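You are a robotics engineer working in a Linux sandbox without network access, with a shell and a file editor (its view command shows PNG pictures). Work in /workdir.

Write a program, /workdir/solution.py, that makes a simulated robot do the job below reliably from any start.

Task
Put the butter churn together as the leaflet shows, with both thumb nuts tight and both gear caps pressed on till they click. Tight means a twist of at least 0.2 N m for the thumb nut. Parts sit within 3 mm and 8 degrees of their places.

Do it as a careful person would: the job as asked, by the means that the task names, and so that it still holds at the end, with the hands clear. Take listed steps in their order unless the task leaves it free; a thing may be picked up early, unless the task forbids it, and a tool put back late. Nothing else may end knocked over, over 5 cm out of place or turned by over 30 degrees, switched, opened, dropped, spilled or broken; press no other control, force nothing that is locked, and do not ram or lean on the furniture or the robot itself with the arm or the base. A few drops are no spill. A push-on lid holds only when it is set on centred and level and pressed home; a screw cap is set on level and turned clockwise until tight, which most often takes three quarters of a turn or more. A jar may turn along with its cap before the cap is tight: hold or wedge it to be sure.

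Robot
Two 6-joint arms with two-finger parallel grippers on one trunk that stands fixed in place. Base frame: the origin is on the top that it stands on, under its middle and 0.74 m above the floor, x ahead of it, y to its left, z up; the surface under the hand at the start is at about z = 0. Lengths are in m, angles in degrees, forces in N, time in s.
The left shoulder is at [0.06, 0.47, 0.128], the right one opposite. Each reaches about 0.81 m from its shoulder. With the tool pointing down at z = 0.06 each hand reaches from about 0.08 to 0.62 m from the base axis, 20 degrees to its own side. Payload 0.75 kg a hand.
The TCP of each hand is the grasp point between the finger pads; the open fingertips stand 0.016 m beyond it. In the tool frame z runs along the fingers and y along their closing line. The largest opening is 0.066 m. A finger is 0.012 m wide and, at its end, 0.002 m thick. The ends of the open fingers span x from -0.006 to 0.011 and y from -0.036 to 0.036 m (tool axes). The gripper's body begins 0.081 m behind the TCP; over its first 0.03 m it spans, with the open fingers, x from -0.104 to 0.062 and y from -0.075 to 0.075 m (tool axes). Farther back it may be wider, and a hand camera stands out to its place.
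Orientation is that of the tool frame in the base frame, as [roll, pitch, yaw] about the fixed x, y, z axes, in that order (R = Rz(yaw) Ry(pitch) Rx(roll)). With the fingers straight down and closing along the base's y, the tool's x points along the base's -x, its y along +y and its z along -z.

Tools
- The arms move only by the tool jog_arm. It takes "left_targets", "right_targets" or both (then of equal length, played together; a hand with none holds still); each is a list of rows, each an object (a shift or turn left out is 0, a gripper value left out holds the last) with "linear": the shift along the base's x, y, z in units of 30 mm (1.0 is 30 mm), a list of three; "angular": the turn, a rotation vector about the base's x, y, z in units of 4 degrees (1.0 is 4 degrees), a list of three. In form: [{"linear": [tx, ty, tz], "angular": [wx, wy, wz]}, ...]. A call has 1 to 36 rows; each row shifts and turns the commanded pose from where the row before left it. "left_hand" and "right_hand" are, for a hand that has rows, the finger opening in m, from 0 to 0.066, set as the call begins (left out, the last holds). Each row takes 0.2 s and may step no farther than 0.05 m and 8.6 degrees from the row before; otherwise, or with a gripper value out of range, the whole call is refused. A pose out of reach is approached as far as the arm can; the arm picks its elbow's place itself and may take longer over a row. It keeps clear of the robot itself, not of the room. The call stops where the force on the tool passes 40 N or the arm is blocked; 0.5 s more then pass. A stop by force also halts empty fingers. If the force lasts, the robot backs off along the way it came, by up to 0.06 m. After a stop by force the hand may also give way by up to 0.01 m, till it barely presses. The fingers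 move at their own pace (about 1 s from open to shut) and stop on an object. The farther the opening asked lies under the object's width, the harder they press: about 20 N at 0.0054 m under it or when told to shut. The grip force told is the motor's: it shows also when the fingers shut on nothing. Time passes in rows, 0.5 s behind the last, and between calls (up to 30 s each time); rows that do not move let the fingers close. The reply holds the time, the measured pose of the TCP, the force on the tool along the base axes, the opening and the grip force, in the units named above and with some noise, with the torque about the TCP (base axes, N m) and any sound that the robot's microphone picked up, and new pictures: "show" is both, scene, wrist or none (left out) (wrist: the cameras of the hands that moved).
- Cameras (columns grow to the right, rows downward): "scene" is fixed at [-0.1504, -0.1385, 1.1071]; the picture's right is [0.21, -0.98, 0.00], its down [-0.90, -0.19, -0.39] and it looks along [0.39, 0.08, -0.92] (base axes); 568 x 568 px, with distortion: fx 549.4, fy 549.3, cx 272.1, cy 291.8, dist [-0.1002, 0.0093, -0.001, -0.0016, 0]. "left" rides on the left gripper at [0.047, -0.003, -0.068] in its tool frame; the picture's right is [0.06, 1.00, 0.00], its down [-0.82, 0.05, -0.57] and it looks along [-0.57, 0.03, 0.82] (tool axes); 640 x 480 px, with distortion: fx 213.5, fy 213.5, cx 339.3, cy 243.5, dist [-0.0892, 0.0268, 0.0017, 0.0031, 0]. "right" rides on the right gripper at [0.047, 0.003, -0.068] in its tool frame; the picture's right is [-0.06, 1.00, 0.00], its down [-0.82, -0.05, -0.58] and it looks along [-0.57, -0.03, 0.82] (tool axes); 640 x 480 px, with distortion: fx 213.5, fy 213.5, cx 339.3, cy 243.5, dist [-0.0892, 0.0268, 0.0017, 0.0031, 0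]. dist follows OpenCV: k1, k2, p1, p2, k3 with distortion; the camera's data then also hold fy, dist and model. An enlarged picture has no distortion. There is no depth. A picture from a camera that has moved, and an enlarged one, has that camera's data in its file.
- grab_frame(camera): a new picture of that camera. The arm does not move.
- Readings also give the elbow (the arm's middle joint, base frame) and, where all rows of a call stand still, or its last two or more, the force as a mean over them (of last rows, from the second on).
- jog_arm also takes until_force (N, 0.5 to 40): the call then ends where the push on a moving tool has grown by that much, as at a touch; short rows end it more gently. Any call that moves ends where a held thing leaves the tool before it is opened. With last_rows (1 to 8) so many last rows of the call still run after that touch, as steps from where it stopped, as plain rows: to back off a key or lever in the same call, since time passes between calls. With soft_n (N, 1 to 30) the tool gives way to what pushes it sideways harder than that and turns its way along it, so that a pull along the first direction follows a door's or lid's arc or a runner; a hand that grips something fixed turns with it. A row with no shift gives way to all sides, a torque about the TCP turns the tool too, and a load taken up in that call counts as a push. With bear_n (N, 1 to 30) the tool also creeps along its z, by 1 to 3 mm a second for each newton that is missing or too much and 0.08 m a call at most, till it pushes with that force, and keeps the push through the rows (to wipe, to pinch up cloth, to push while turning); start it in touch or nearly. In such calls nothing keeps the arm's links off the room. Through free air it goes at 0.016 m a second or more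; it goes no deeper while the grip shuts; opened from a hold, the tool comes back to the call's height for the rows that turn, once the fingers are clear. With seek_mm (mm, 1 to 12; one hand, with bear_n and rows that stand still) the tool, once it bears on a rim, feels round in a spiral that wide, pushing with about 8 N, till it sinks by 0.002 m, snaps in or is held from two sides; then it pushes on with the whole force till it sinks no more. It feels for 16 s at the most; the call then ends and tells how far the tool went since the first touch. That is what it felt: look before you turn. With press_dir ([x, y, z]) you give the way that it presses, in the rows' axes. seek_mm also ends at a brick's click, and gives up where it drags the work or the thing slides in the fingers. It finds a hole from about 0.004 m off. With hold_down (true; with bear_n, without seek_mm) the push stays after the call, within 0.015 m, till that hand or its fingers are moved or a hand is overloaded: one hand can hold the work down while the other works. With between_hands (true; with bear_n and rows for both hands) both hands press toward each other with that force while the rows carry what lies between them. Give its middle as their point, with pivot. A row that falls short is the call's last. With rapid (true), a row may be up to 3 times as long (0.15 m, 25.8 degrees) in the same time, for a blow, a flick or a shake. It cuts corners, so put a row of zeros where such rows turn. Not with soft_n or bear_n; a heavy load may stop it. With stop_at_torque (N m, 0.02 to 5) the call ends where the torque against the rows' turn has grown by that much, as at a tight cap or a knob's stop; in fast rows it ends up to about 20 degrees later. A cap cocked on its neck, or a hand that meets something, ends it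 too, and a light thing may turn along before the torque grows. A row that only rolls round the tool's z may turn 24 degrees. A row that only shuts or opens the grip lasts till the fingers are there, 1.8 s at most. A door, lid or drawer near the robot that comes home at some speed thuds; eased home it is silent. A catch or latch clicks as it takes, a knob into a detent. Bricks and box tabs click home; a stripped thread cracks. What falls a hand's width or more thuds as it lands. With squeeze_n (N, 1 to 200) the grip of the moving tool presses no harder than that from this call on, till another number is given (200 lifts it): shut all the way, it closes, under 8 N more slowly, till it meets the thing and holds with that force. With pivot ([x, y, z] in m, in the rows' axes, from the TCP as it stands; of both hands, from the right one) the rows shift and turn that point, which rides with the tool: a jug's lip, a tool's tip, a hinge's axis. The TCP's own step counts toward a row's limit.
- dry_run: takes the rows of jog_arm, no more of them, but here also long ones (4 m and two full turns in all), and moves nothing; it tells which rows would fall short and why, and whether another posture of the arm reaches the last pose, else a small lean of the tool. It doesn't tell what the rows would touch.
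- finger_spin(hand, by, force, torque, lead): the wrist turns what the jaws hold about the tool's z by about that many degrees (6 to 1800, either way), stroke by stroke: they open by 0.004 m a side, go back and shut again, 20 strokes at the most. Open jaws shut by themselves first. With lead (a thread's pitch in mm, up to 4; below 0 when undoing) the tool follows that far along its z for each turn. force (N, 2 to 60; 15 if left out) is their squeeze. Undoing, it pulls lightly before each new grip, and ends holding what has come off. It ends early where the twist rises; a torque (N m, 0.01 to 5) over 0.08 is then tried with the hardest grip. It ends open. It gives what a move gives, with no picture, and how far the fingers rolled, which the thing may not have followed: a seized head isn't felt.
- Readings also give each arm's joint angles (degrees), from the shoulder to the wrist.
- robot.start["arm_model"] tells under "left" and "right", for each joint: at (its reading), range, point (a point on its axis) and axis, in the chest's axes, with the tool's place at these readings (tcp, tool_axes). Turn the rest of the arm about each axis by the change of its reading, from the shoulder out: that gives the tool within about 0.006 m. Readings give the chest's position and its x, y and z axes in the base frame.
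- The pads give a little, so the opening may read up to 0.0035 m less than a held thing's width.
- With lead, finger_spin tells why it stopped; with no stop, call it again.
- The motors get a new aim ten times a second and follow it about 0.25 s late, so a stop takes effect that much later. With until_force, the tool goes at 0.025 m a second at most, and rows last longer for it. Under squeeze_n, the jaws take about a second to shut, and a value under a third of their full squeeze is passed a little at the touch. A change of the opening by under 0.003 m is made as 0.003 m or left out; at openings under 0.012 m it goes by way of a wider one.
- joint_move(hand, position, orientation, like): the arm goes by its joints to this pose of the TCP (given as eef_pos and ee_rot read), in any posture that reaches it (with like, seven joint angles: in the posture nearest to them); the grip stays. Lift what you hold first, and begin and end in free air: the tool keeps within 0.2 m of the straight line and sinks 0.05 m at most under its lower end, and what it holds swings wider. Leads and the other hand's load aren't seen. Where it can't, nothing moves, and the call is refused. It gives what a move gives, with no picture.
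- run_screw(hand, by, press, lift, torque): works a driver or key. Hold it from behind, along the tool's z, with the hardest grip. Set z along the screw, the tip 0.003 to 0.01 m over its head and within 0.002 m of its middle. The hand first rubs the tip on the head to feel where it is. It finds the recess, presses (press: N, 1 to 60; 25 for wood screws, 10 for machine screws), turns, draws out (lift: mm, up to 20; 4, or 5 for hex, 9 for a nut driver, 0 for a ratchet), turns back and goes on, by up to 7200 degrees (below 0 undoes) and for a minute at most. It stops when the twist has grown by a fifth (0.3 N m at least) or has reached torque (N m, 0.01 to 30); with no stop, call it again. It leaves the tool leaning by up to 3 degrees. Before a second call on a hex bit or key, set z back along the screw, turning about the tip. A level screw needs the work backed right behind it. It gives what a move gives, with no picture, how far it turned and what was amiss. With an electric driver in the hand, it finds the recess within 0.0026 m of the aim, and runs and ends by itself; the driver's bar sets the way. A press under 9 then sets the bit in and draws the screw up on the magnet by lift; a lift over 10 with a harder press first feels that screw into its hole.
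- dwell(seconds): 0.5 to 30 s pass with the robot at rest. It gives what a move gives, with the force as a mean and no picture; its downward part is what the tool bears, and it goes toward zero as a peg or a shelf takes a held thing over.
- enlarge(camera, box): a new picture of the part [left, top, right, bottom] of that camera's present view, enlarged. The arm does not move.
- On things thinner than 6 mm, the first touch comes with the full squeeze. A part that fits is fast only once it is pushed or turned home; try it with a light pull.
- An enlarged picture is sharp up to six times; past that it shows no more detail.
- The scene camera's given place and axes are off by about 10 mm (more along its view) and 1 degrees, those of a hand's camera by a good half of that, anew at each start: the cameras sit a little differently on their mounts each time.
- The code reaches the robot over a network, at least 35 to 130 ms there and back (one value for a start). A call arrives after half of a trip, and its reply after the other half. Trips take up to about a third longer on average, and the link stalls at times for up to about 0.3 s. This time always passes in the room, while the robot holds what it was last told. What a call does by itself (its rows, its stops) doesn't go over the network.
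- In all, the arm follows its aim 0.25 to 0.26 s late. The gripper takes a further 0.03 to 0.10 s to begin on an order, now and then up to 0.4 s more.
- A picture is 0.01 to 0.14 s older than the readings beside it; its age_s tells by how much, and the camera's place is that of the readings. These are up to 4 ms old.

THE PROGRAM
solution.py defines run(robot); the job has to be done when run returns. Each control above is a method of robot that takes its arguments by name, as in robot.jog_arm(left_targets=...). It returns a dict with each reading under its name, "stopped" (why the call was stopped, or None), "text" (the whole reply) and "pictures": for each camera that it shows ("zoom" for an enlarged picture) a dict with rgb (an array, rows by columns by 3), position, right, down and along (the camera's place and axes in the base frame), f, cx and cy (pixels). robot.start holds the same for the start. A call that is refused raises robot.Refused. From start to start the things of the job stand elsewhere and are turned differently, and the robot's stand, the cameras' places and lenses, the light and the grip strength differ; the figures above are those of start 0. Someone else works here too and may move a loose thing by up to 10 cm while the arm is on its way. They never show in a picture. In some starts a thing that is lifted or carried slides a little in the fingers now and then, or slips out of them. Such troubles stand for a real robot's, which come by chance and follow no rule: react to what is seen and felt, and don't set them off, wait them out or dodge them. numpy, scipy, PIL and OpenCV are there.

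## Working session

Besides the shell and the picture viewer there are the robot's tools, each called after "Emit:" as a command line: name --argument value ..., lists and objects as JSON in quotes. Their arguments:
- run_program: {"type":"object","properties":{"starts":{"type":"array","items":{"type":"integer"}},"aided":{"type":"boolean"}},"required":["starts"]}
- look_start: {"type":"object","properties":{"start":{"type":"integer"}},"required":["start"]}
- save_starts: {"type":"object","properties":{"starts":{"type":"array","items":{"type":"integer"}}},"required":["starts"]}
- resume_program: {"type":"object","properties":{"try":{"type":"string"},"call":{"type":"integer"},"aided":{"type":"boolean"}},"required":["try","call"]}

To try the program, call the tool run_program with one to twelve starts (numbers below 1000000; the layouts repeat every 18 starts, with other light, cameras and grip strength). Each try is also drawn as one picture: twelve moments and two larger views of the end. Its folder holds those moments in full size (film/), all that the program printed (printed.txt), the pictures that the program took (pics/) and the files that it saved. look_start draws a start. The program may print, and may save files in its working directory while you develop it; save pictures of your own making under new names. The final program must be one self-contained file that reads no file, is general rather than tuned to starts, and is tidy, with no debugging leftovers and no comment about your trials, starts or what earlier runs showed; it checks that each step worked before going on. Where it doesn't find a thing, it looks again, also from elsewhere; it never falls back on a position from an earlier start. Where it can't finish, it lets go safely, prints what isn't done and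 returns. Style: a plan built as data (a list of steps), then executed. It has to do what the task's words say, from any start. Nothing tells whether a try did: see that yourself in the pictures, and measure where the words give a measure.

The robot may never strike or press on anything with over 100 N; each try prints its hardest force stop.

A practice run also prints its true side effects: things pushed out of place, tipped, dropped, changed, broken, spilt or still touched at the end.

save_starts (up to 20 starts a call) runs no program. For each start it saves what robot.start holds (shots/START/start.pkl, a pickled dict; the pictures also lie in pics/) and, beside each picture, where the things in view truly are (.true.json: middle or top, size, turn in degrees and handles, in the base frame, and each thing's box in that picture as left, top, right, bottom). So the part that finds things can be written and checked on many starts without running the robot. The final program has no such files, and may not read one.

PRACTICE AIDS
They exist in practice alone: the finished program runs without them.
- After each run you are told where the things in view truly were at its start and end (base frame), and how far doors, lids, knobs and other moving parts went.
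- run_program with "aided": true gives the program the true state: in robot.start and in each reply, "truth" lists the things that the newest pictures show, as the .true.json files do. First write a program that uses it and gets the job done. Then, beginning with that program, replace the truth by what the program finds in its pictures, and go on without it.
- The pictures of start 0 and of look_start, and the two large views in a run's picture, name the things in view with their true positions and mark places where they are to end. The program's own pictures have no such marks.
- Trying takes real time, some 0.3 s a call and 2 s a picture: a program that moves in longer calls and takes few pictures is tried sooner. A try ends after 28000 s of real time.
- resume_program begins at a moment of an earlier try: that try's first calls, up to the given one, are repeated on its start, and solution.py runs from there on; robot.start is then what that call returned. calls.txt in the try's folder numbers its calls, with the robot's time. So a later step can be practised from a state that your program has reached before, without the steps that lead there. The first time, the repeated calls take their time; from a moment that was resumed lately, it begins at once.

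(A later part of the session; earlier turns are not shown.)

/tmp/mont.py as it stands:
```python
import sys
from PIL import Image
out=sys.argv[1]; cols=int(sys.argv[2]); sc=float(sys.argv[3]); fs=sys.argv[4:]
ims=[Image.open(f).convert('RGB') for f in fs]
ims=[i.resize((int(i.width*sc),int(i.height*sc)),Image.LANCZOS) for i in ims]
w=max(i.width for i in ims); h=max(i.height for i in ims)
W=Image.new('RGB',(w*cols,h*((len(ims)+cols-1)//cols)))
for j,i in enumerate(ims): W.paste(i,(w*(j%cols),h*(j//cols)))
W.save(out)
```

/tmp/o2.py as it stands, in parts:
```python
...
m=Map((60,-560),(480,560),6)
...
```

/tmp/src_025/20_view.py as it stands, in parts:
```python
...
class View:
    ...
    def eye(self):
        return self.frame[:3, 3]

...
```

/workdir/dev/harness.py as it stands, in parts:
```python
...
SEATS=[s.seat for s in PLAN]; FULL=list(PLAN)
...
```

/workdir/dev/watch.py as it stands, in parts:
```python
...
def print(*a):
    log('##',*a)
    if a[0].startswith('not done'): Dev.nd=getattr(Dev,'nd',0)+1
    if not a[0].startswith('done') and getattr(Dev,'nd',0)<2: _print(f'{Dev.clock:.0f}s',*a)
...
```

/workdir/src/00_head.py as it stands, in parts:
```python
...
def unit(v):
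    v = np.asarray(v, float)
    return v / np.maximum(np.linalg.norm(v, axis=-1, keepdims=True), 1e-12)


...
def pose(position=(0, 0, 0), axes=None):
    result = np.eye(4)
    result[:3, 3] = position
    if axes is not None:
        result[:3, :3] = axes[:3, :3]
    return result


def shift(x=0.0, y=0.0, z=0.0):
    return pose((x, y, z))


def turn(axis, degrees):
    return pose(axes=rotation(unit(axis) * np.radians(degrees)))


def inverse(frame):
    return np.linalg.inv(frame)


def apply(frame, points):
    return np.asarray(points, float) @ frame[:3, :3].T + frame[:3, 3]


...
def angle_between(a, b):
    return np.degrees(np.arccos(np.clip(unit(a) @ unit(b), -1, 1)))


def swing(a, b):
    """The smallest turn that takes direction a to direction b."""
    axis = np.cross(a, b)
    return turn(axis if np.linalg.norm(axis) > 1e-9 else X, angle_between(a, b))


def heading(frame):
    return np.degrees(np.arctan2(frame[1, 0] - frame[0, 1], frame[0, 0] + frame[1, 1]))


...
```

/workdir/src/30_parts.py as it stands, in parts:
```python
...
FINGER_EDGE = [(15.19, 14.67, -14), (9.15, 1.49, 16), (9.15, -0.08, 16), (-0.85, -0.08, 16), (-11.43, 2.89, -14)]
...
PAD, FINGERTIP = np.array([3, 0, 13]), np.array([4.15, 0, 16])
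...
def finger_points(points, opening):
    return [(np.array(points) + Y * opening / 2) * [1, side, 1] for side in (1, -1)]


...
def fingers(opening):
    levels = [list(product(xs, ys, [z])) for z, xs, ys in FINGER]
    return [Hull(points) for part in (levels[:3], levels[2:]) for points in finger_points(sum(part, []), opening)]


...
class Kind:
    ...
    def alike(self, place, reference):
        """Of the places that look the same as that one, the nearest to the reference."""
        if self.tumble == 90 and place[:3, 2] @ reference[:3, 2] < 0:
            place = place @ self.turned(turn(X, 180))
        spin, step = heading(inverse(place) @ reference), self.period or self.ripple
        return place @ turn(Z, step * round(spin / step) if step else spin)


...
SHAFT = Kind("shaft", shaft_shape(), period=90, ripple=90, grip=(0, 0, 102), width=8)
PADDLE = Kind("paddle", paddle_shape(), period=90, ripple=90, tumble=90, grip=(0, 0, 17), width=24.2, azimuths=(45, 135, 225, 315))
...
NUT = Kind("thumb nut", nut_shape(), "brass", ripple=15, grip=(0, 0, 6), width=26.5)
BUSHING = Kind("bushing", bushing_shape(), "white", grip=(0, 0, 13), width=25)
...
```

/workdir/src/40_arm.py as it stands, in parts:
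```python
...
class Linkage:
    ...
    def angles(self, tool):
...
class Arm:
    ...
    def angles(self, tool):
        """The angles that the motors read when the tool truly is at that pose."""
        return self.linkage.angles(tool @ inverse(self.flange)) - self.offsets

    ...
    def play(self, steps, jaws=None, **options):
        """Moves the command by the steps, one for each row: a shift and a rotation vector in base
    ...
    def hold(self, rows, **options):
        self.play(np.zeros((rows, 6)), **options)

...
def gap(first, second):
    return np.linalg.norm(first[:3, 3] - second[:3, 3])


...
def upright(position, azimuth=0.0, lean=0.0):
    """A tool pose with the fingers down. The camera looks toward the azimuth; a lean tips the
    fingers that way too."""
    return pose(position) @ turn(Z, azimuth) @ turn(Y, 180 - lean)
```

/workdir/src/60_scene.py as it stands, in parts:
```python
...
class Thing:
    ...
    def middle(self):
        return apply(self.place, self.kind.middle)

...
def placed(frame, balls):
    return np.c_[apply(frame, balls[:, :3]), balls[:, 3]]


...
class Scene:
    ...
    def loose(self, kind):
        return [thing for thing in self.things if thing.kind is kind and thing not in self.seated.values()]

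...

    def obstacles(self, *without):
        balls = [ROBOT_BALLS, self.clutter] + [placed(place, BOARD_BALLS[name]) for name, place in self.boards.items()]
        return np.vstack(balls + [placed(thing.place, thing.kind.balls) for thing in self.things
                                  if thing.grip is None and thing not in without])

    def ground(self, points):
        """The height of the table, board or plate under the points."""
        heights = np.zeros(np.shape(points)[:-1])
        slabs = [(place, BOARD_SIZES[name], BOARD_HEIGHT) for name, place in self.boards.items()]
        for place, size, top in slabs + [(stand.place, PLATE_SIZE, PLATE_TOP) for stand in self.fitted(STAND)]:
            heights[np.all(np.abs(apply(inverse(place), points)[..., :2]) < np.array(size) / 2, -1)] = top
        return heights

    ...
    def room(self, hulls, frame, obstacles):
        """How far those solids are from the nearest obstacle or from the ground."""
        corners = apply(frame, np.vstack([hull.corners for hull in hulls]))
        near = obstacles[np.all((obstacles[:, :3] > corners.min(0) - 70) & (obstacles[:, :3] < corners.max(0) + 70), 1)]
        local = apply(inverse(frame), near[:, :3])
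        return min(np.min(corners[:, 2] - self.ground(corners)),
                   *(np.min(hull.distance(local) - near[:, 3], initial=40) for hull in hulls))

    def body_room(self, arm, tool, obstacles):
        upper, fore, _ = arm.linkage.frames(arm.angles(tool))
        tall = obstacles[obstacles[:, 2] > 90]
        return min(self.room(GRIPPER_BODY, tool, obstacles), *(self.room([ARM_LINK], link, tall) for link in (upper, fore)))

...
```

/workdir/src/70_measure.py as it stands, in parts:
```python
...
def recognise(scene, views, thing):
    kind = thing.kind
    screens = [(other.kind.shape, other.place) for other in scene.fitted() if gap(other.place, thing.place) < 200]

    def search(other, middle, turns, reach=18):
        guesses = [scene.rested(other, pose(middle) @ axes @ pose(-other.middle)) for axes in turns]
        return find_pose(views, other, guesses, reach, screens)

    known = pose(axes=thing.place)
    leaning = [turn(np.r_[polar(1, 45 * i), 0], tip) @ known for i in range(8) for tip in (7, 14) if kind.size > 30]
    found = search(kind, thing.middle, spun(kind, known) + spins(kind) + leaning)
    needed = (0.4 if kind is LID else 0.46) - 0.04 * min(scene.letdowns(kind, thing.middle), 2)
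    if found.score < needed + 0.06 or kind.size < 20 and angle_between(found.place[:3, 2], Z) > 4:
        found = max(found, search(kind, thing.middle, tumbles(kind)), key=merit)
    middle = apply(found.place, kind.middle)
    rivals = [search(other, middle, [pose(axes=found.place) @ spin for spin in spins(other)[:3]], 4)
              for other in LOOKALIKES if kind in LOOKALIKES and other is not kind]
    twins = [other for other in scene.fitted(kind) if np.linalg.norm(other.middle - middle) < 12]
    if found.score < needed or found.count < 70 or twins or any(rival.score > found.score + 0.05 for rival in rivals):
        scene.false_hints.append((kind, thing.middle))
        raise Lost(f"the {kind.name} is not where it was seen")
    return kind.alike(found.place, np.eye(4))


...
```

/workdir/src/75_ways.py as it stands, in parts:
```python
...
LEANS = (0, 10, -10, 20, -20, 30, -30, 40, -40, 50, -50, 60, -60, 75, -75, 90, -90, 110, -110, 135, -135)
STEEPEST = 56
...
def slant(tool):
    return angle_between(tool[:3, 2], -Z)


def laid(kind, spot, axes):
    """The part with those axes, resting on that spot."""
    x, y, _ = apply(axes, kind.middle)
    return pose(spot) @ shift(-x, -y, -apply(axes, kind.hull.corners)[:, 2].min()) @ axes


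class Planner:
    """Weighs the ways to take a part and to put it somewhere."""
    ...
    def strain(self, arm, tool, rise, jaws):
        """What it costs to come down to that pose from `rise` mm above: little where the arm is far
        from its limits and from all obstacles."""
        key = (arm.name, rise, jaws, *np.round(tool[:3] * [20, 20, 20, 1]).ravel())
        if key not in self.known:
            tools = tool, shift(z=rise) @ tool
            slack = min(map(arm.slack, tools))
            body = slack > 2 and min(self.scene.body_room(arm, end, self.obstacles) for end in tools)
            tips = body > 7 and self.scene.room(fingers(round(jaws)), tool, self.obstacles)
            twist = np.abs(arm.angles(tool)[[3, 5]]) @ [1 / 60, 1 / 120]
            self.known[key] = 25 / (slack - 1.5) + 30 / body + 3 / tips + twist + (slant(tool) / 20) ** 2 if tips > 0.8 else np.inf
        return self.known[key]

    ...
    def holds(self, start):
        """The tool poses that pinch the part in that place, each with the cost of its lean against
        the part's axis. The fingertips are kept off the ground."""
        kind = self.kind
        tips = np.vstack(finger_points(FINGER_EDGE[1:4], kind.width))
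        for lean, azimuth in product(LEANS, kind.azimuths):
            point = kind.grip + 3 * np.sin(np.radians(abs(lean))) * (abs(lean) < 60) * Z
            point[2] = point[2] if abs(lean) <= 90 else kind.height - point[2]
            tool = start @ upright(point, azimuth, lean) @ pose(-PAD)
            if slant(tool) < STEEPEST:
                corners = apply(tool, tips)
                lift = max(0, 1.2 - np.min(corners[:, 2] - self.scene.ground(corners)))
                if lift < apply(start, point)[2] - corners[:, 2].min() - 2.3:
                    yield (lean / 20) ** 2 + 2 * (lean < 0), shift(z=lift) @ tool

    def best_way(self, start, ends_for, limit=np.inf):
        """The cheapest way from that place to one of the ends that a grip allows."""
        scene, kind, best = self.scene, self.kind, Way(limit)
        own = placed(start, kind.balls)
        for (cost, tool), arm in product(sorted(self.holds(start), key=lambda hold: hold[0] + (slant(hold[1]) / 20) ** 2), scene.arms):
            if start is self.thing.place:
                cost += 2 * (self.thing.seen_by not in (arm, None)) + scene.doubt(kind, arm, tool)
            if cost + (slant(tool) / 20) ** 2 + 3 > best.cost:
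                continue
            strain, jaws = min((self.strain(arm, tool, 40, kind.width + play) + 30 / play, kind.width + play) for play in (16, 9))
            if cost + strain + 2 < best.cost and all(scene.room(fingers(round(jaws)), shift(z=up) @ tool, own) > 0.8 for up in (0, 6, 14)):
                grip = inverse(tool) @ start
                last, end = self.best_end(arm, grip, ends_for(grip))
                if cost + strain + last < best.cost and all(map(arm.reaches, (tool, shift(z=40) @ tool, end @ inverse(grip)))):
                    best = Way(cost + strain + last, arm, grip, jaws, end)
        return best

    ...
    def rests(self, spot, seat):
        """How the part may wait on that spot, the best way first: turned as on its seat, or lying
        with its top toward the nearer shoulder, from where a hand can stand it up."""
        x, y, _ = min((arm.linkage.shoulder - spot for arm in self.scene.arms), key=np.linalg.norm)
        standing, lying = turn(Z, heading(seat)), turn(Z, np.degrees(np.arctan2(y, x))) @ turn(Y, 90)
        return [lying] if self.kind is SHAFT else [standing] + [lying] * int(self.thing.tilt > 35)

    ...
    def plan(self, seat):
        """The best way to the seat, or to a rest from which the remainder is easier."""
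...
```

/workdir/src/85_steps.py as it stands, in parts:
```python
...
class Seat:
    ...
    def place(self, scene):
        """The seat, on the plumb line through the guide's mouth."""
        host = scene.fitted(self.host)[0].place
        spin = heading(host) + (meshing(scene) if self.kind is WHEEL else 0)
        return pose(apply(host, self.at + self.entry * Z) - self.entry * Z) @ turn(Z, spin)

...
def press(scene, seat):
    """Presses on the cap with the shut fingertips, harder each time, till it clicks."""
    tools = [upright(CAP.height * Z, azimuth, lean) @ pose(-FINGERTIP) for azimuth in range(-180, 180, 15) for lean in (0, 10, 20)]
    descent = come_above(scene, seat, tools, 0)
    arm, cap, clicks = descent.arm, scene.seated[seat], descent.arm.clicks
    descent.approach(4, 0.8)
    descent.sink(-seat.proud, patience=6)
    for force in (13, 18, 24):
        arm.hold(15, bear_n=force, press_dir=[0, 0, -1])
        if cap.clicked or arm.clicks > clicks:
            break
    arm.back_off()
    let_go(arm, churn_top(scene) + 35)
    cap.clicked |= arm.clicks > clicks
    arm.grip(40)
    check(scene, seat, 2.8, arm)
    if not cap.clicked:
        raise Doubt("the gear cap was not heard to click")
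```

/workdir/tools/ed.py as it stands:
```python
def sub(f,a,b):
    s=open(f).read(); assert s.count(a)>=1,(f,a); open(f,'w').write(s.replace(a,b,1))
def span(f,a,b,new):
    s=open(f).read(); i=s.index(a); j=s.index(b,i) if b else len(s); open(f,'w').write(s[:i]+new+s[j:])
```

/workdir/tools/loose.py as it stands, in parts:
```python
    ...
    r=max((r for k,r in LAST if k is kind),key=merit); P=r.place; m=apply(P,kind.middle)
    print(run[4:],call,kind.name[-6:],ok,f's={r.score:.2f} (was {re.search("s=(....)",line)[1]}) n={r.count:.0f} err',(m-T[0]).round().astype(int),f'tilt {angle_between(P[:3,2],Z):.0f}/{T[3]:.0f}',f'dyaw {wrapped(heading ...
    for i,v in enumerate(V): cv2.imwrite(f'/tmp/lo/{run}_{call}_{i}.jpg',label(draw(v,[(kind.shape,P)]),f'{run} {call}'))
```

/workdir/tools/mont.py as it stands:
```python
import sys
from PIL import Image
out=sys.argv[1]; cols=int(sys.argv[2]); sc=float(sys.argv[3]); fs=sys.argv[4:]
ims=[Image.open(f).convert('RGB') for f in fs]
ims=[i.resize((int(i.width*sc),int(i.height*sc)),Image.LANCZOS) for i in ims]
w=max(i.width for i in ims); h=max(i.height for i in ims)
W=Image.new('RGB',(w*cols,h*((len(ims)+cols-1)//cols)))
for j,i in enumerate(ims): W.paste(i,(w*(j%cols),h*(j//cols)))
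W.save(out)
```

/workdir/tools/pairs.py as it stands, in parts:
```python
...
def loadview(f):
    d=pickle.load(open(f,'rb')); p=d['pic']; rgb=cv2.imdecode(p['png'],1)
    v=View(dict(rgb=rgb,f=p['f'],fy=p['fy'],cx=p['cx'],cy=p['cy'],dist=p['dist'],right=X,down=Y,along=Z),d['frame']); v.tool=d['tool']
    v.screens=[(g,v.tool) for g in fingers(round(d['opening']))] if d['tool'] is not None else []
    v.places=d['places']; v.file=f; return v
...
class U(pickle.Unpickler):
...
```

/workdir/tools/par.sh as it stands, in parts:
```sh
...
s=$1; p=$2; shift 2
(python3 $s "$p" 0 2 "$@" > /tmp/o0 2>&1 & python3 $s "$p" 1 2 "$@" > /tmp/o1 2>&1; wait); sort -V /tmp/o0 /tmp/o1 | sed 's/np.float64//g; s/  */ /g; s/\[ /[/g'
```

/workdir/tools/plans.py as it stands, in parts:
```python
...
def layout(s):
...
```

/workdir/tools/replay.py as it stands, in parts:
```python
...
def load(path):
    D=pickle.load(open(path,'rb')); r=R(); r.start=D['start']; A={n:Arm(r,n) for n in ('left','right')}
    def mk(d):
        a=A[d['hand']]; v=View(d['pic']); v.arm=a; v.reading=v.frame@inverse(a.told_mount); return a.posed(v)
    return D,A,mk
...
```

```bash
cd /workdir && python3 - <<'EOF'
exec(open('/workdir/tools/ed.py').read())
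sub('src/85_steps.py','''    for force in (13, 18, 24):
        arm.hold(15, bear_n=force, press_dir=[0, 0, -1])
        if cap.clicked or arm.clicks > clicks:
            break
''','''    for force in (13, 18) if cap.clicked else (13, 18, 24):
        if arm.clicks == clicks:
            arm.hold(15, bear_n=force, press_dir=[0, 0, -1])
''')
EOF
(python3 tools/plans.py 0 1 2 3 4 5 6 7 8 > /tmp/p0 2>&1 & python3 tools/plans.py 9 10 11 12 13 14 15 16 17 > /tmp/p1 2>&1; wait); cat /tmp/p0 /tmp/p1 | sed -E 's/\[0 0s\] +WAY //; s/  +/ /g' | awk '/layout/{print;next} /FERRY|none|Error/{print;next} {for(i=1;i<=NF;i++) if($i=="cost" && $(i+1)>22) print}' | cut -c1-150
```

```text
layout 0 [270. 2.]
layout 1 [325. -51.]
layout 2 [325. -52.]
layout 3 [332. -2.]
layout 4 [ 318. -140.]
paddle [269. 199. 23.] FERRY left cost 8.6 jaws 40 pick az -40 slant 10 slack 30 | end az -60 slant 10 slack 13 at [ 165. -100. 0.] 2.9s
thumb nut [ 209. -487. 7.] none 3.8s
bushing [348. 245. 20.] FERRY left cost 5.9 jaws 41 pick az -38 slant 0 slack 41 | end az -90 slant 0 slack 24 at [165. -10. 0.] 6.4s
gear cap [403. 187. 19.] FERRY left cost 7.0 jaws 33 pick az -36 slant 0 slack 31 | end az -75 slant 0 slack 31 at [165. 35. 0.] 8.9s
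layout 5 [295. 0.]
layout 6 [324. -6.]
layout 7 [ 313. -148.]
paddle [278. 198. 23.] FERRY left cost 5.5 jaws 40 pick az -45 slant 0 slack 42 | end az -90 slant 0 slack 31 at [150. 35. 0.] 1.7s
thumb nut [ 315. -277. 7.] none 3.7s
bushing [372. 179. 20.] FERRY left cost 5.8 jaws 41 pick az -36 slant 0 slack 33 | end az -90 slant 0 slack 31 at [150. 35. 0.] 6.4s
layout 8 [318. -40.]
layout 9 [318. -40.]
layout 10 [313. -45.]
layout 11 [315. -40.]
layout 12 [268. 10.]
layout 13 [290. 3.]
gear cap [416. 17. 7.] left cost 25.2 jaws 33 pick az -95 slant 40 slack 26 | end az -60 slant 40 slack 20 at [290. 3. 148.] 5.5s
layout 14 [ 318. -240.]
layout 15 [274. -56.]
layout 16 [303. -47.]
layout 17 [278. 0.]
```

```bash
cd /workdir && cat > tools/tilted.py <<'EOF'
# offline: plans for the tilted parts as measured in run 025
exec(open('/workdir/tools/pairs.py').read())
for run,call,state,i in (('025_start4',275,'6',7),('025_start7',178,'4',5),('025_start14',296,'9',10),('025_start16',99,'0',1),('025_start15',552,'13',14),('025_start15',419,'11',12)):
    fs=sorted(glob.glob(f'/workdir/runs/{run}/dbg/*_{call}_loose*.pkl')); V=[loadview(f) for f in fs]; kind=SEATS[i].kind
    scene,_=U(open(f'/workdir/runs/{run}/state_{state}.pkl','rb')).load()
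    th=min(scene.loose(kind),key=lambda t:gap(t.place,V[0].places[0])); th.place=recognise(scene,V,th); print(run,kind.name,th.middle,'tilt %.0f'%th.tilt,th.place[:3,2])
    play(scene,SEATS[i],th)
EOF
python3 tools/tilted.py 2>&1 | sed -E 's/\[0 0s\] +WAY //; s/  +/ /g' | cut -c1-170
```

```text
025_start4 thumb nut [ 221.92 -487.12 12.18] tilt 55 [-0.82 0.02 0.57]
thumb nut [ 222. -487. 12.] right cost 22.5 jaws 42 pick az 3 slant 16 slack 14 | end az -43 slant 40 slack 30 at [ 324. -217. 127.] 3.6s
025_start7 thumb nut [ 320.79 -277.97 13.04] tilt 65 [-0.01 0.91 0.42]
thumb nut [ 321. -278. 13.] none 6.0s
025_start14 small gear [ 429.2 -376.26 14.83] tilt 30 [-0. 0.5 0.87]
small gear [ 429. -376. 15.] right cost 12.6 jaws 50 pick az -71 slant 21 slack 35 | end az -13 slant 10 slack 34 at [ 319. -239. 135.] 0.5s
025_start16 paddle [192.48 160.22 19.97] tilt 13 [-0.22 0.01 0.98]
paddle [192. 160. 20.] left cost 14.7 jaws 40 pick az 173 slant 7 slack 43 | end az -40 slant 20 slack 18 at [310. -46. 65.] 0.3s
025_start15 gear cap [376.6 82.69 9.84] tilt 90 [ 0. -1. 0.]
gear cap [377. 83. 10.] FERRY left cost 30.0 jaws 33 pick az 90 slant 15 slack 15 | end az -105 slant 15 slack 27 at [133. 37. 8.] 8.9s
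gear cap [135. 43. 8.] left cost 33.6 jaws 33 pick az -105 slant 40 slack 9 | end az 80 slant 50 slack 26 at [325. -50. 149.] 5.6s
025_start15 gear cap [377.42 80.53 9.69] tilt 87 [-0. -1. 0.05]
gear cap [377. 81. 10.] FERRY left cost 28.7 jaws 33 pick az 90 slant 12 slack 16 | end az -105 slant 15 slack 27 at [133. 37. 8.] 8.4s
gear cap [135. 43. 8.] left cost 33.7 jaws 33 pick az -105 slant 40 slack 9 | end az 81 slant 50 slack 27 at [270. -58. 149.] 5.4s
```

```bash
cd /workdir && python3 tools/mont.py /tmp/m.jpg 2 0.8 /tmp/lo/025_start7_178_*.jpg /tmp/lo/025_start4_275_*.jpg; cat > /tmp/d4.py <<'EOF'
exec(open('/workdir/tools/pairs.py').read())
run,call,state,i='025_start7',178,'4',5
fs=sorted(glob.glob(f'/workdir/runs/{run}/dbg/*_{call}_loose*.pkl')); V=[loadview(f) for f in fs]; kind=NUT
scene,_=U(open(f'/workdir/runs/{run}/state_{state}.pkl','rb')).load()
th=min(scene.loose(kind),key=lambda t:gap(t.place,V[0].places[0])); th.place=recognise(scene,V,th)
print({n:apply(inverse(p),th.middle) for n,p in scene.boards.items()}, 'stand',apply(inverse(scene.things[0].place),th.middle),scene.things[0].place[:3,3],heading(scene.things[0].place))
P=Planner(scene,th); own=placed(th.place,kind.balls)
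for cost,tool in P.holds(th.place):
    arm=scene.arms[1]; tools=tool,shift(z=40)@tool
    sl=min(map(arm.slack,tools))
    if sl>0: print(f'lean {angle_between(tool[:3,2],-th.place[:3,2]):.0f} az {heading(tool@turn(Y,180)):.0f} slant {slant(tool):.0f} slack {sl:.0f} body',round(min(scene.body_room(arm,e,P.obstacles) for e in tools)),'tips',[round(scene.room(fingers(round(kind.width+p)),tool,P.obstacles),1) for p in (16,9)],'own',round(min(scene.room(fingers(round(kind.width+9)),shift(z=up)@tool,own) for up in (0,6,14)),1))
EOF
python3 /tmp/d4.py | sed 's/np.float64//g' | awk 'NR==1 || ($10>-5)' | head -50
```

```text
{'dasher board': array([414.31, -23.77,  13.04]), 'lid board': array([-136.38,  -43.32,   13.04])} stand [129.83   3.81  14.85] [ 317.49 -148.12   -1.77] -90.2296705906069
lean 60 az -119 slant 53 slack 29 body 2 tips [(-7.7), (-6.8)] own -5.4
lean 60 az -111 slant 40 slack 25 body 1 tips [(-4.2), (-2.3)] own -2.3
lean 60 az -75 slant 27 slack 32 body -3 tips [(-0.4), (0.9)] own 0.6
lean 60 az -68 slant 40 slack 19 body 2 tips [(-4.2), (-2.3)] own -2.3
lean 60 az -59 slant 53 slack 7 body 3 tips [(-13.6), (-7.1)] own -5.4
lean 75 az 75 slant 43 slack 13 body -4 tips [(-3.8), (-1.8)] own -1.8
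lean 75 az 80 slant 30 slack 10 body -2 tips [(-1.4), (-0.2)] own -0.1
lean 75 az 86 slant 17 slack 17 body -4 tips [(0.1), (0.0)] own 2.3
lean 75 az 96 slant 17 slack 35 body 0 tips [(0.2), (0.2)] own 2.3
lean 75 az 101 slant 30 slack 37 body -1 tips [(-1.4), (-0.1)] own -0.1
lean 75 az 107 slant 43 slack 22 body -2 tips [(-3.8), (-1.8)] own -1.8
lean 75 az -105 slant 43 slack 12 body 16 tips [(-4.8), (-4.0)] own -4.0
lean 75 az -100 slant 30 slack 3 body 7 tips [(-1.0), (-0.5)] own 0.4
lean 75 az -94 slant 17 slack 17 body -3 tips [(0.4), (0.5)] own 2.8
lean 75 az -89 slant 10 slack 31 body -4 tips [(1.0), (1.0)] own 4.4
lean 75 az -84 slant 17 slack 35 body -3 tips [(0.6), (0.6)] own 1.6
lean 75 az -79 slant 30 slack 36 body 11 tips [(-1.0), (-0.1)] own 0.4
lean 75 az -73 slant 43 slack 22 body 7 tips [(-4.8), (-2.9)] own -2.9
lean 90 az 87 slant 29 slack 10 body 20 tips [(-0.8), (-0.8)] own 2.3
lean 90 az 91 slant 25 slack 28 body 15 tips [(-1.2), (-1.1)] own 4.5
lean 90 az 94 slant 29 slack 31 body 21 tips [(-0.7), (-0.5)] own 2.3
lean 90 az 98 slant 38 slack 34 body 26 tips [(-4.0), (-3.5)] own -1.0
lean 90 az 101 slant 50 slack 24 body 2 tips [(-7.6), (-5.6)] own -5.6
lean 90 az -93 slant 29 slack 10 body 1 tips [(-2.1), (-1.7)] own 3.1
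lean 90 az -89 slant 25 slack 28 body 0 tips [(0.4), (0.4)] own 4.5
lean 90 az -86 slant 29 slack 31 body 6 tips [(-1.8), (-1.4)] own 3.2
lean 90 az -82 slant 38 slack 34 body 19 tips [(-4.7), (-3.9)] own -0.2
lean 90 az -79 slant 50 slack 24 body -3 tips [(-10.5), (-8.6)] own -8.6
lean 110 az 90 slant 47 slack 6 body 6 tips [(-3.6), (-3.9)] own 2.6
lean 110 az 91 slant 45 slack 26 body 10 tips [(-0.7), (-0.7)] own 4.4
lean 110 az 91 slant 47 slack 28 body 11 tips [(-4.1), (-3.0)] own 2.6
lean 110 az 92 slant 54 slack 29 body 3 tips [(-6.5), (-5.2)] own -5.2
```

View /tmp/m.jpg

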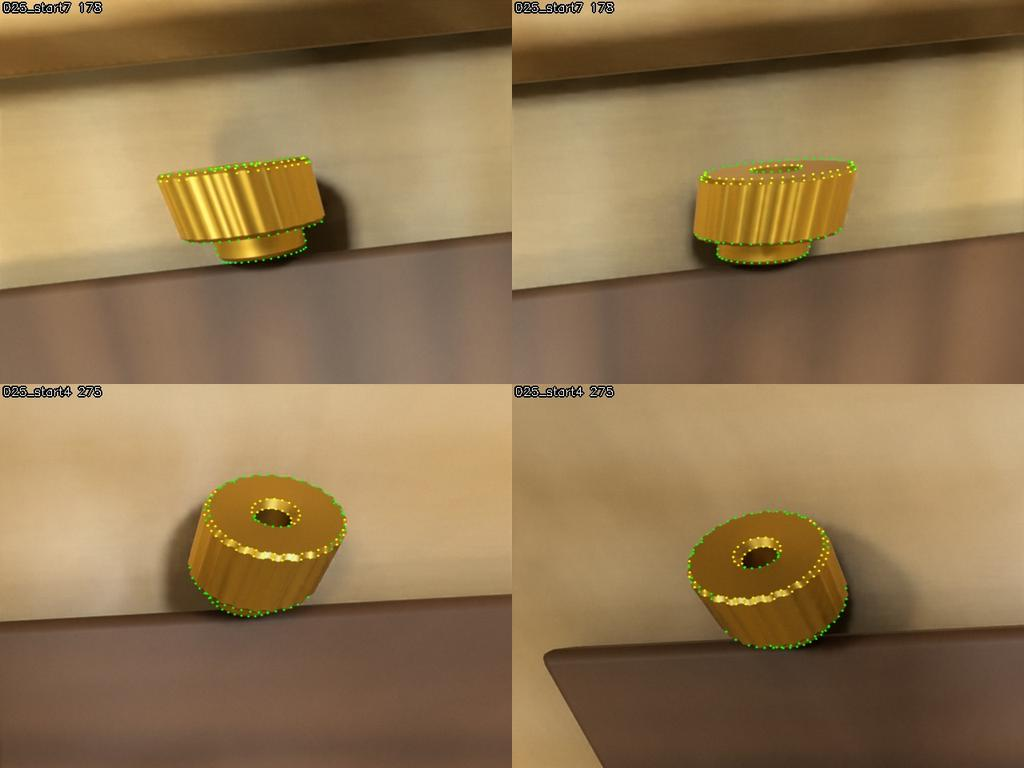

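```bash
cd /workdir && python3 - <<'EOF'
exec(open('/workdir/tools/ed.py').read())
span('src/75_ways.py','            body = slack > 2 and','        return self.known[key]','''            body = min(self.scene.body_room(arm, end, self.obstacles) for end in tools) if slack > 2 else 0
            tips = self.scene.room(fingers(round(jaws)), tool, self.obstacles) if body > 3 else -np.inf
            self.known[key] = np.inf if tips < -1.5 else (
                25 / (slack - 1.5) + 30 / (body - 2) + 3 / max(tips, 0.8) + 10 * max(0.8 - tips, 0)
                + np.abs(arm.angles(tool)[[3, 5]]) @ [1 / 60, 1 / 120] + (slant(tool) / 20) ** 2)
''')
span('src/75_ways.py','''        """The tool poses that pinch''','    def best_way','''        """The tool poses that pinch the part in that place, each with a cost for how it leans against
        the part's axis. The fingertips are kept off the ground, and off what a tilted part leans on."""
        kind = self.kind
        tips = np.vstack(finger_points(FINGER_EDGE[1:4], kind.width))
        dodges = (0, 0), (3, 0), (-2, 0), (0, 2.5), (3, 2.5)
        for lean, azimuth, (along, up) in product(LEANS, kind.azimuths, dodges[:None if start is self.thing.place and self.thing.tilt > 8 else 1]):
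            point = kind.grip + (along + 3 * np.sin(np.radians(abs(lean))) * (abs(lean) < 60)) * Z
            point[2] = point[2] if abs(lean) <= 90 else kind.height - point[2]
            tool = start @ upright(point, azimuth, lean) @ pose(-PAD)
            if slant(tool) < STEEPEST and (abs(lean) > 45 or not along and not up):
                corners = apply(tool, tips)
                lift = max(up, 1.2 - np.min(corners[:, 2] - self.scene.ground(corners)))
                if lift < apply(start, point)[2] - corners[:, 2].min() - 2.3:
                    yield (lean / 20) ** 2 + 2 * (lean < 0) + abs(along) / 2 + up, shift(z=lift) @ tool

''')
EOF
python3 tools/tilted.py 2>&1 | sed -E 's/\[0 0s\] +WAY //; s/  +/ /g' | cut -c1-170
```

```text
025_start4 thumb nut [ 221.92 -487.12 12.18] tilt 55 [-0.82 0.02 0.57]
thumb nut [ 222. -487. 12.] right cost 23.2 jaws 42 pick az 3 slant 16 slack 14 | end az -43 slant 40 slack 30 at [ 324. -217. 127.] 5.0s
025_start7 thumb nut [ 320.79 -277.97 13.04] tilt 65 [-0.01 0.91 0.42]
thumb nut [ 321. -278. 13.] FERRY right cost 48.3 jaws 42 pick az -79 slant 30 slack 38 | end az 75 slant 47 slack 31 at [ 391. -396. 16.] 8.1s
thumb nut [ 390. -399. 19.] right cost 8.4 jaws 42 pick az 15 slant 0 slack 29 | end az 60 slant 0 slack 20 at [318. -70. 126.] 0.7s
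025_start14 small gear [ 429.2 -376.26 14.83] tilt 30 [-0. 0.5 0.87]
small gear [ 429. -376. 15.] right cost 13.0 jaws 50 pick az -71 slant 21 slack 35 | end az -13 slant 10 slack 34 at [ 319. -239. 135.] 0.6s
025_start16 paddle [192.48 160.22 19.97] tilt 13 [-0.22 0.01 0.98]
paddle [192. 160. 20.] left cost 15.0 jaws 40 pick az 173 slant 7 slack 43 | end az -40 slant 20 slack 18 at [310. -46. 65.] 0.3s
025_start15 gear cap [376.6 82.69 9.84] tilt 90 [ 0. -1. 0.]
gear cap [377. 83. 10.] FERRY right cost 56.9 jaws 33 pick az 86 slant 33 slack 6 | end az -75 slant 32 slack 9 at [121. -80. 4.] 11.8s
gear cap [120. -77. 7.] right cost 10.0 jaws 33 pick az -165 slant 0 slack 38 | end az 80 slant 0 slack 14 at [325. -50. 149.] 1.2s
025_start15 gear cap [377.42 80.53 9.69] tilt 87 [-0. -1. 0.05]
gear cap [377. 81. 10.] FERRY left cost 58.9 jaws 33 pick az -92 slant 19 slack 7 | end az -135 slant 47 slack 33 at [137. 46. 4.] 12.5s
gear cap [135. 43. 7.] right cost 9.1 jaws 33 pick az 60 slant 0 slack 19 | end az 66 slant 0 slack 20 at [270. -58. 149.] 1.3s
```

```bash
cd /workdir && python3 - <<'EOF'
exec(open('/workdir/tools/ed.py').read())
sub('src/75_ways.py','yield (lean / 20) ** 2 + 2 * (lean < 0)','yield min(abs(lean) / 20, 3) ** 2 + 2 * (lean < 0)')
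EOF
cat > tools/dropped.py <<'EOF'
# offline: plans for parts that were dropped at random.  dropped.py seed count
exec(open('/workdir/tools/pairs.py').read())
rng=np.random.default_rng(int(sys.argv[1])); OUT=[]
log=lambda *a: OUT.append(re.sub(r' +',' ',' '.join(map(str,a))))
for n in range(int(sys.argv[2])):
    s=int(rng.integers(18)); scene=layout(s); i=int(rng.choice([0,0,1,2,5,7,9,10,12,14,14])); seat=SEATS[i]; kind=seat.kind
    for q in dict.fromkeys(SEATS[:i]):
        if scene.loose(q.kind): th=scene.loose(q.kind)[0]; th.place=q.place(scene); th.fitted=True; scene.seated[q]=th
    if not scene.loose(kind): continue
    th=scene.loose(kind)[0]; ob=scene.obstacles(th); c=(th.middle+scene.things[0].middle)/2
    tilt=90 if kind.tumble==90 or kind is SHAFT else rng.choice([90,180]); tilt=62 if kind is BUSHING and tilt==90 else 0 if kind is PADDLE else tilt
    while True:
        p=np.r_[c[:2]+rng.normal(0,100,2),0]; p[2]=scene.ground(p[None])[0]; P=laid(kind,p,turn(Z,rng.uniform(0,360))@turn(Y,tilt)); b=placed(P,kind.balls)
        if 110<p[0]<480 and min(np.min(np.linalg.norm(ob[:,:3]-x[:3],axis=1)-ob[:,3]) for x in b[::5])>6 and np.ptp(scene.ground(b[:,:3]))==0 and np.linalg.norm(p[:2]-scene.things[0].middle[:2])>75: break
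    th.place=P; OUT.clear(); res='FAIL'; costs=[]; t=time.process_time(); seq=[]
    for k in range(5):
        way=Planner(scene,th).plan(seat)
        if way.arm is None: break
        costs.append(round(way.cost)); th.place=way.end
        if way.direct: res='ok'; break
        a=th.tilt; z=th.place[:3,2]; m=th.middle; m[2]=scene.ground(m[None])[0]; seq.append(round(a))
        th.place=laid(kind,m,swing(z,Z if a<45 else unit(z*[1,1,0]))@pose(axes=th.place))
    print(f'layout {s} {kind.name} at {p.round()} tilt {tilt} top {P[:2,2].round(1)}',res,costs,seq,f'{time.process_time()-t:.0f}s',flush=True)
    if res=='FAIL' and len(sys.argv)>3: print('\n'.join(OUT))
EOF
(timeout 550 python3 tools/dropped.py 1 30 > /tmp/p0 2>&1 & timeout 550 python3 tools/dropped.py 2 30 > /tmp/p1 2>&1; wait); cat /tmp/p0 /tmp/p1 | sed -E 's/  +/ /g' | sort -k3,4
```

```text
layout 14 bushing at [ 301. -106. 0.] tilt 62 top [-0.7 -0.6] ok [38, 6] [28] 8s
layout 14 bushing at [314. -21. 0.] tilt 62 top [-0.3 -0.8] ok [20] [] 4s
layout 14 bushing at [327. -58. 0.] tilt 180 top [ 0. -0.] ok [29, 37] [104] 14s
layout 14 bushing at [332. -66. 0.] tilt 62 top [0.7 0.5] ok [22] [] 5s
layout 15 bushing at [344. 179. 12.] tilt 180 top [-0. -0.] ok [36, 40, 7] [104, 14] 30s
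layout 2 bushing at [372. 160. 12.] tilt 180 top [ 0. -0.] ok [29, 44, 8] [104, 28] 23s
layout 5 bushing at [292. 167. 12.] tilt 62 top [-0.4 -0.8] ok [29] [] 6s
layout 8 bushing at [252. 102. 0.] tilt 62 top [ 0.8 -0.3] ok [34] [] 9s
layout 0 gear cap at [422. 201. 0.] tilt 180 top [ 0. -0.] ok [39, 47] [104] 16s
layout 1 gear cap at [342. 163. 12.] tilt 180 top [-0. -0.] ok [32, 39] [104] 21s
layout 12 gear cap at [406. 45. 0.] tilt 180 top [-0. -0.] ok [33, 42] [104] 15s
layout 15 gear cap at [378. 178. 12.] tilt 180 top [-0. 0.] FAIL [] [] 11s
layout 17 gear cap at [149. -33. 0.] tilt 90 top [0.9 0.4] ok [23, 35, 9] [90, 14] 27s
layout 17 gear cap at [239. 70. 18.] tilt 90 top [-0.3 0.9] ok [40] [] 7s
layout 17 gear cap at [435. 57. 0.] tilt 180 top [-0. 0.] ok [42, 36, 9] [104, 14] 19s
layout 5 gear cap at [447. 266. 0.] tilt 90 top [ 0.1 -1. ] ok [39, 11] [28] 9s
layout 6 gear cap at [261. 280. 12.] tilt 90 top [0.4 0.9] ok [28] [] 8s
layout 8 gear cap at [430. 7. 0.] tilt 90 top [-0.3 0.9] ok [37] [] 10s
layout 8 gear cap at [455. -4. 0.] tilt 90 top [-0.7 -0.7] FAIL [] [] 10s
layout 14 paddle at [ 164. -108. 0.] tilt 0 top [0. 0.] ok [9] [] 0s
layout 15 paddle at [296. 275. 12.] tilt 0 top [0. 0.] ok [16] [] 0s
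layout 15 paddle at [325. 143. 12.] tilt 0 top [0. 0.] ok [16] [] 0s
layout 3 paddle at [454. 22. 0.] tilt 0 top [0. 0.] ok [25] [] 1s
layout 4 paddle at [ 160. -128. 0.] tilt 0 top [0. 0.] ok [10] [] 0s
layout 4 paddle at [ 438. -158. 0.] tilt 0 top [0. 0.] ok [14] [] 0s
layout 6 paddle at [125. 68. 0.] tilt 0 top [0. 0.] ok [15] [] 0s
layout 8 paddle at [361. 203. 12.] tilt 0 top [0. 0.] ok [16] [] 0s
layout 11 shaft at [167. 152. 0.] tilt 90 top [0.8 0.6] ok [35] [] 3s
layout 15 shaft at [292. 257. 12.] tilt 90 top [0.8 0.6] ok [30] [] 2s
layout 2 shaft at [423. 87. 0.] tilt 90 top [-1. 0.3] ok [43] [] 3s
layout 3 shaft at [192. 149. 0.] tilt 90 top [-0.9 0.5] ok [28] [] 3s
layout 3 shaft at [373. 301. 12.] tilt 90 top [0.3 1. ] ok [35] [] 3s
layout 5 shaft at [295. 187. 12.] tilt 90 top [-0.9 0.4] ok [30] [] 2s
layout 7 shaft at [383. -31. 0.] tilt 90 top [ 1. -0.2] ok [41] [] 3s
layout 8 shaft at [455. 49. 0.] tilt 90 top [ 0.8 -0.6] FAIL [] [] 1s
layout 9 shaft at [353. 207. 12.] tilt 90 top [-0.5 0.8] ok [33] [] 3s
layout 15 small gear at [ 235. -124. 18.] tilt 90 top [ 0.3 -0.9] ok [58] [] 5s
layout 2 small gear at [ 112. -193. 0.] tilt 90 top [-0.2 1. ] ok [30] [] 3s
layout 2 small gear at [ 186. -357. 0.] tilt 90 top [-0. 1.] ok [27] [] 3s
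layout 0 spacer at [134. 41. 0.] tilt 90 top [-0.2 -1. ] ok [28, 33] [90] 22s
layout 10 spacer at [219. -50. 0.] tilt 90 top [0.2 1. ] FAIL [] [] 11s
layout 13 spacer at [207. 117. 0.] tilt 90 top [-0.5 0.8] ok [39] [] 9s
layout 16 spacer at [398. 32. 0.] tilt 90 top [-0.2 1. ] ok [41] [] 10s
layout 2 spacer at [165. 62. 0.] tilt 90 top [ 0.5 -0.9] ok [35, 10] [28] 24s
layout 2 spacer at [244. 292. 12.] tilt 90 top [-0.9 -0.3] ok [31] [] 9s
layout 0 thumb nut at [ 267. -158. 12.] tilt 180 top [-0. 0.] ok [45, 36] [104] 22s
layout 10 thumb nut at [ 382. -215. 12.] tilt 180 top [0. 0.] ok [31, 31] [104] 15s
layout 13 thumb nut at [ 260. -312. 12.] tilt 180 top [ 0. -0.] ok [31, 38] [104] 15s
layout 13 thumb nut at [ 265. -191. 12.] tilt 180 top [-0. -0.] ok [31, 37] [104] 15s
layout 14 thumb nut at [ 358. -436. 12.] tilt 90 top [ 0.8 -0.6] ok [28] [] 5s
layout 16 thumb nut at [ 377. -235. 12.] tilt 180 top [ 0. -0.] ok [32, 33] [104] 15s
layout 17 thumb nut at [ 168. -108. 0.] tilt 180 top [-0. 0.] ok [33, 33] [104] 14s
layout 17 thumb nut at [ 256. -232. 12.] tilt 90 top [-0.8 -0.6] ok [33] [] 7s
layout 2 thumb nut at [ 246. -129. 0.] tilt 180 top [-0. 0.] ok [33, 34] [104] 19s
layout 2 thumb nut at [156. -17. 0.] tilt 90 top [-1. -0.1] ok [46, 10] [28] 14s
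layout 3 thumb nut at [ 160. -150. 0.] tilt 180 top [ 0. -0.] ok [32, 49] [104] 26s
layout 3 thumb nut at [ 324. -189. 12.] tilt 90 top [-0.1 -1. ] ok [28] [] 6s
layout 4 thumb nut at [ 447. -261. 0.] tilt 90 top [1. 0.1] ok [38, 8] [28] 11s
layout 6 thumb nut at [ 394. -356. 12.] tilt 90 top [ 0.2 -1. ] ok [26] [] 6s
layout 8 thumb nut at [ 282. -209. 12.] tilt 180 top [-0. 0.] ok [31, 32] [104] 13s
```

```bash
cd /workdir && python3 - <<'EOF'
exec(open('/workdir/tools/ed.py').read())
sub('src/70_measure.py','    return kind.alike(found.place, np.eye(4))','    return kind.alike(found.place, swing(Z, Z + 0.3 * scene.homeward(middle)))')
sub('src/60_scene.py','''    def obstacles(self, *without):''','''    def homeward(self, point):
        """The level direction from the point to the nearer shoulder."""
        return unit(min(((arm.linkage.shoulder - point) * [1, 1, 0] for arm in self.arms), key=np.linalg.norm))

    def obstacles(self, *without):''')
sub('src/75_ways.py','''        x, y, _ = min((arm.linkage.shoulder - spot for arm in self.scene.arms), key=np.linalg.norm)
        standing, lying = turn(Z, heading(seat)), turn(Z, np.degrees(np.arctan2(y, x))) @ turn(Y, 90)
''','''        standing, lying = turn(Z, heading(seat)), swing(Z, self.scene.homeward(spot))
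''')
EOF
python3 tools/mock.py 3 | grep -E "CRASH|Error|Trace|done" | wc -l; python3 tools/build.py dev/harness.py dev/watch.py dev/full.py
```

```text
14
built 2462 lines
```

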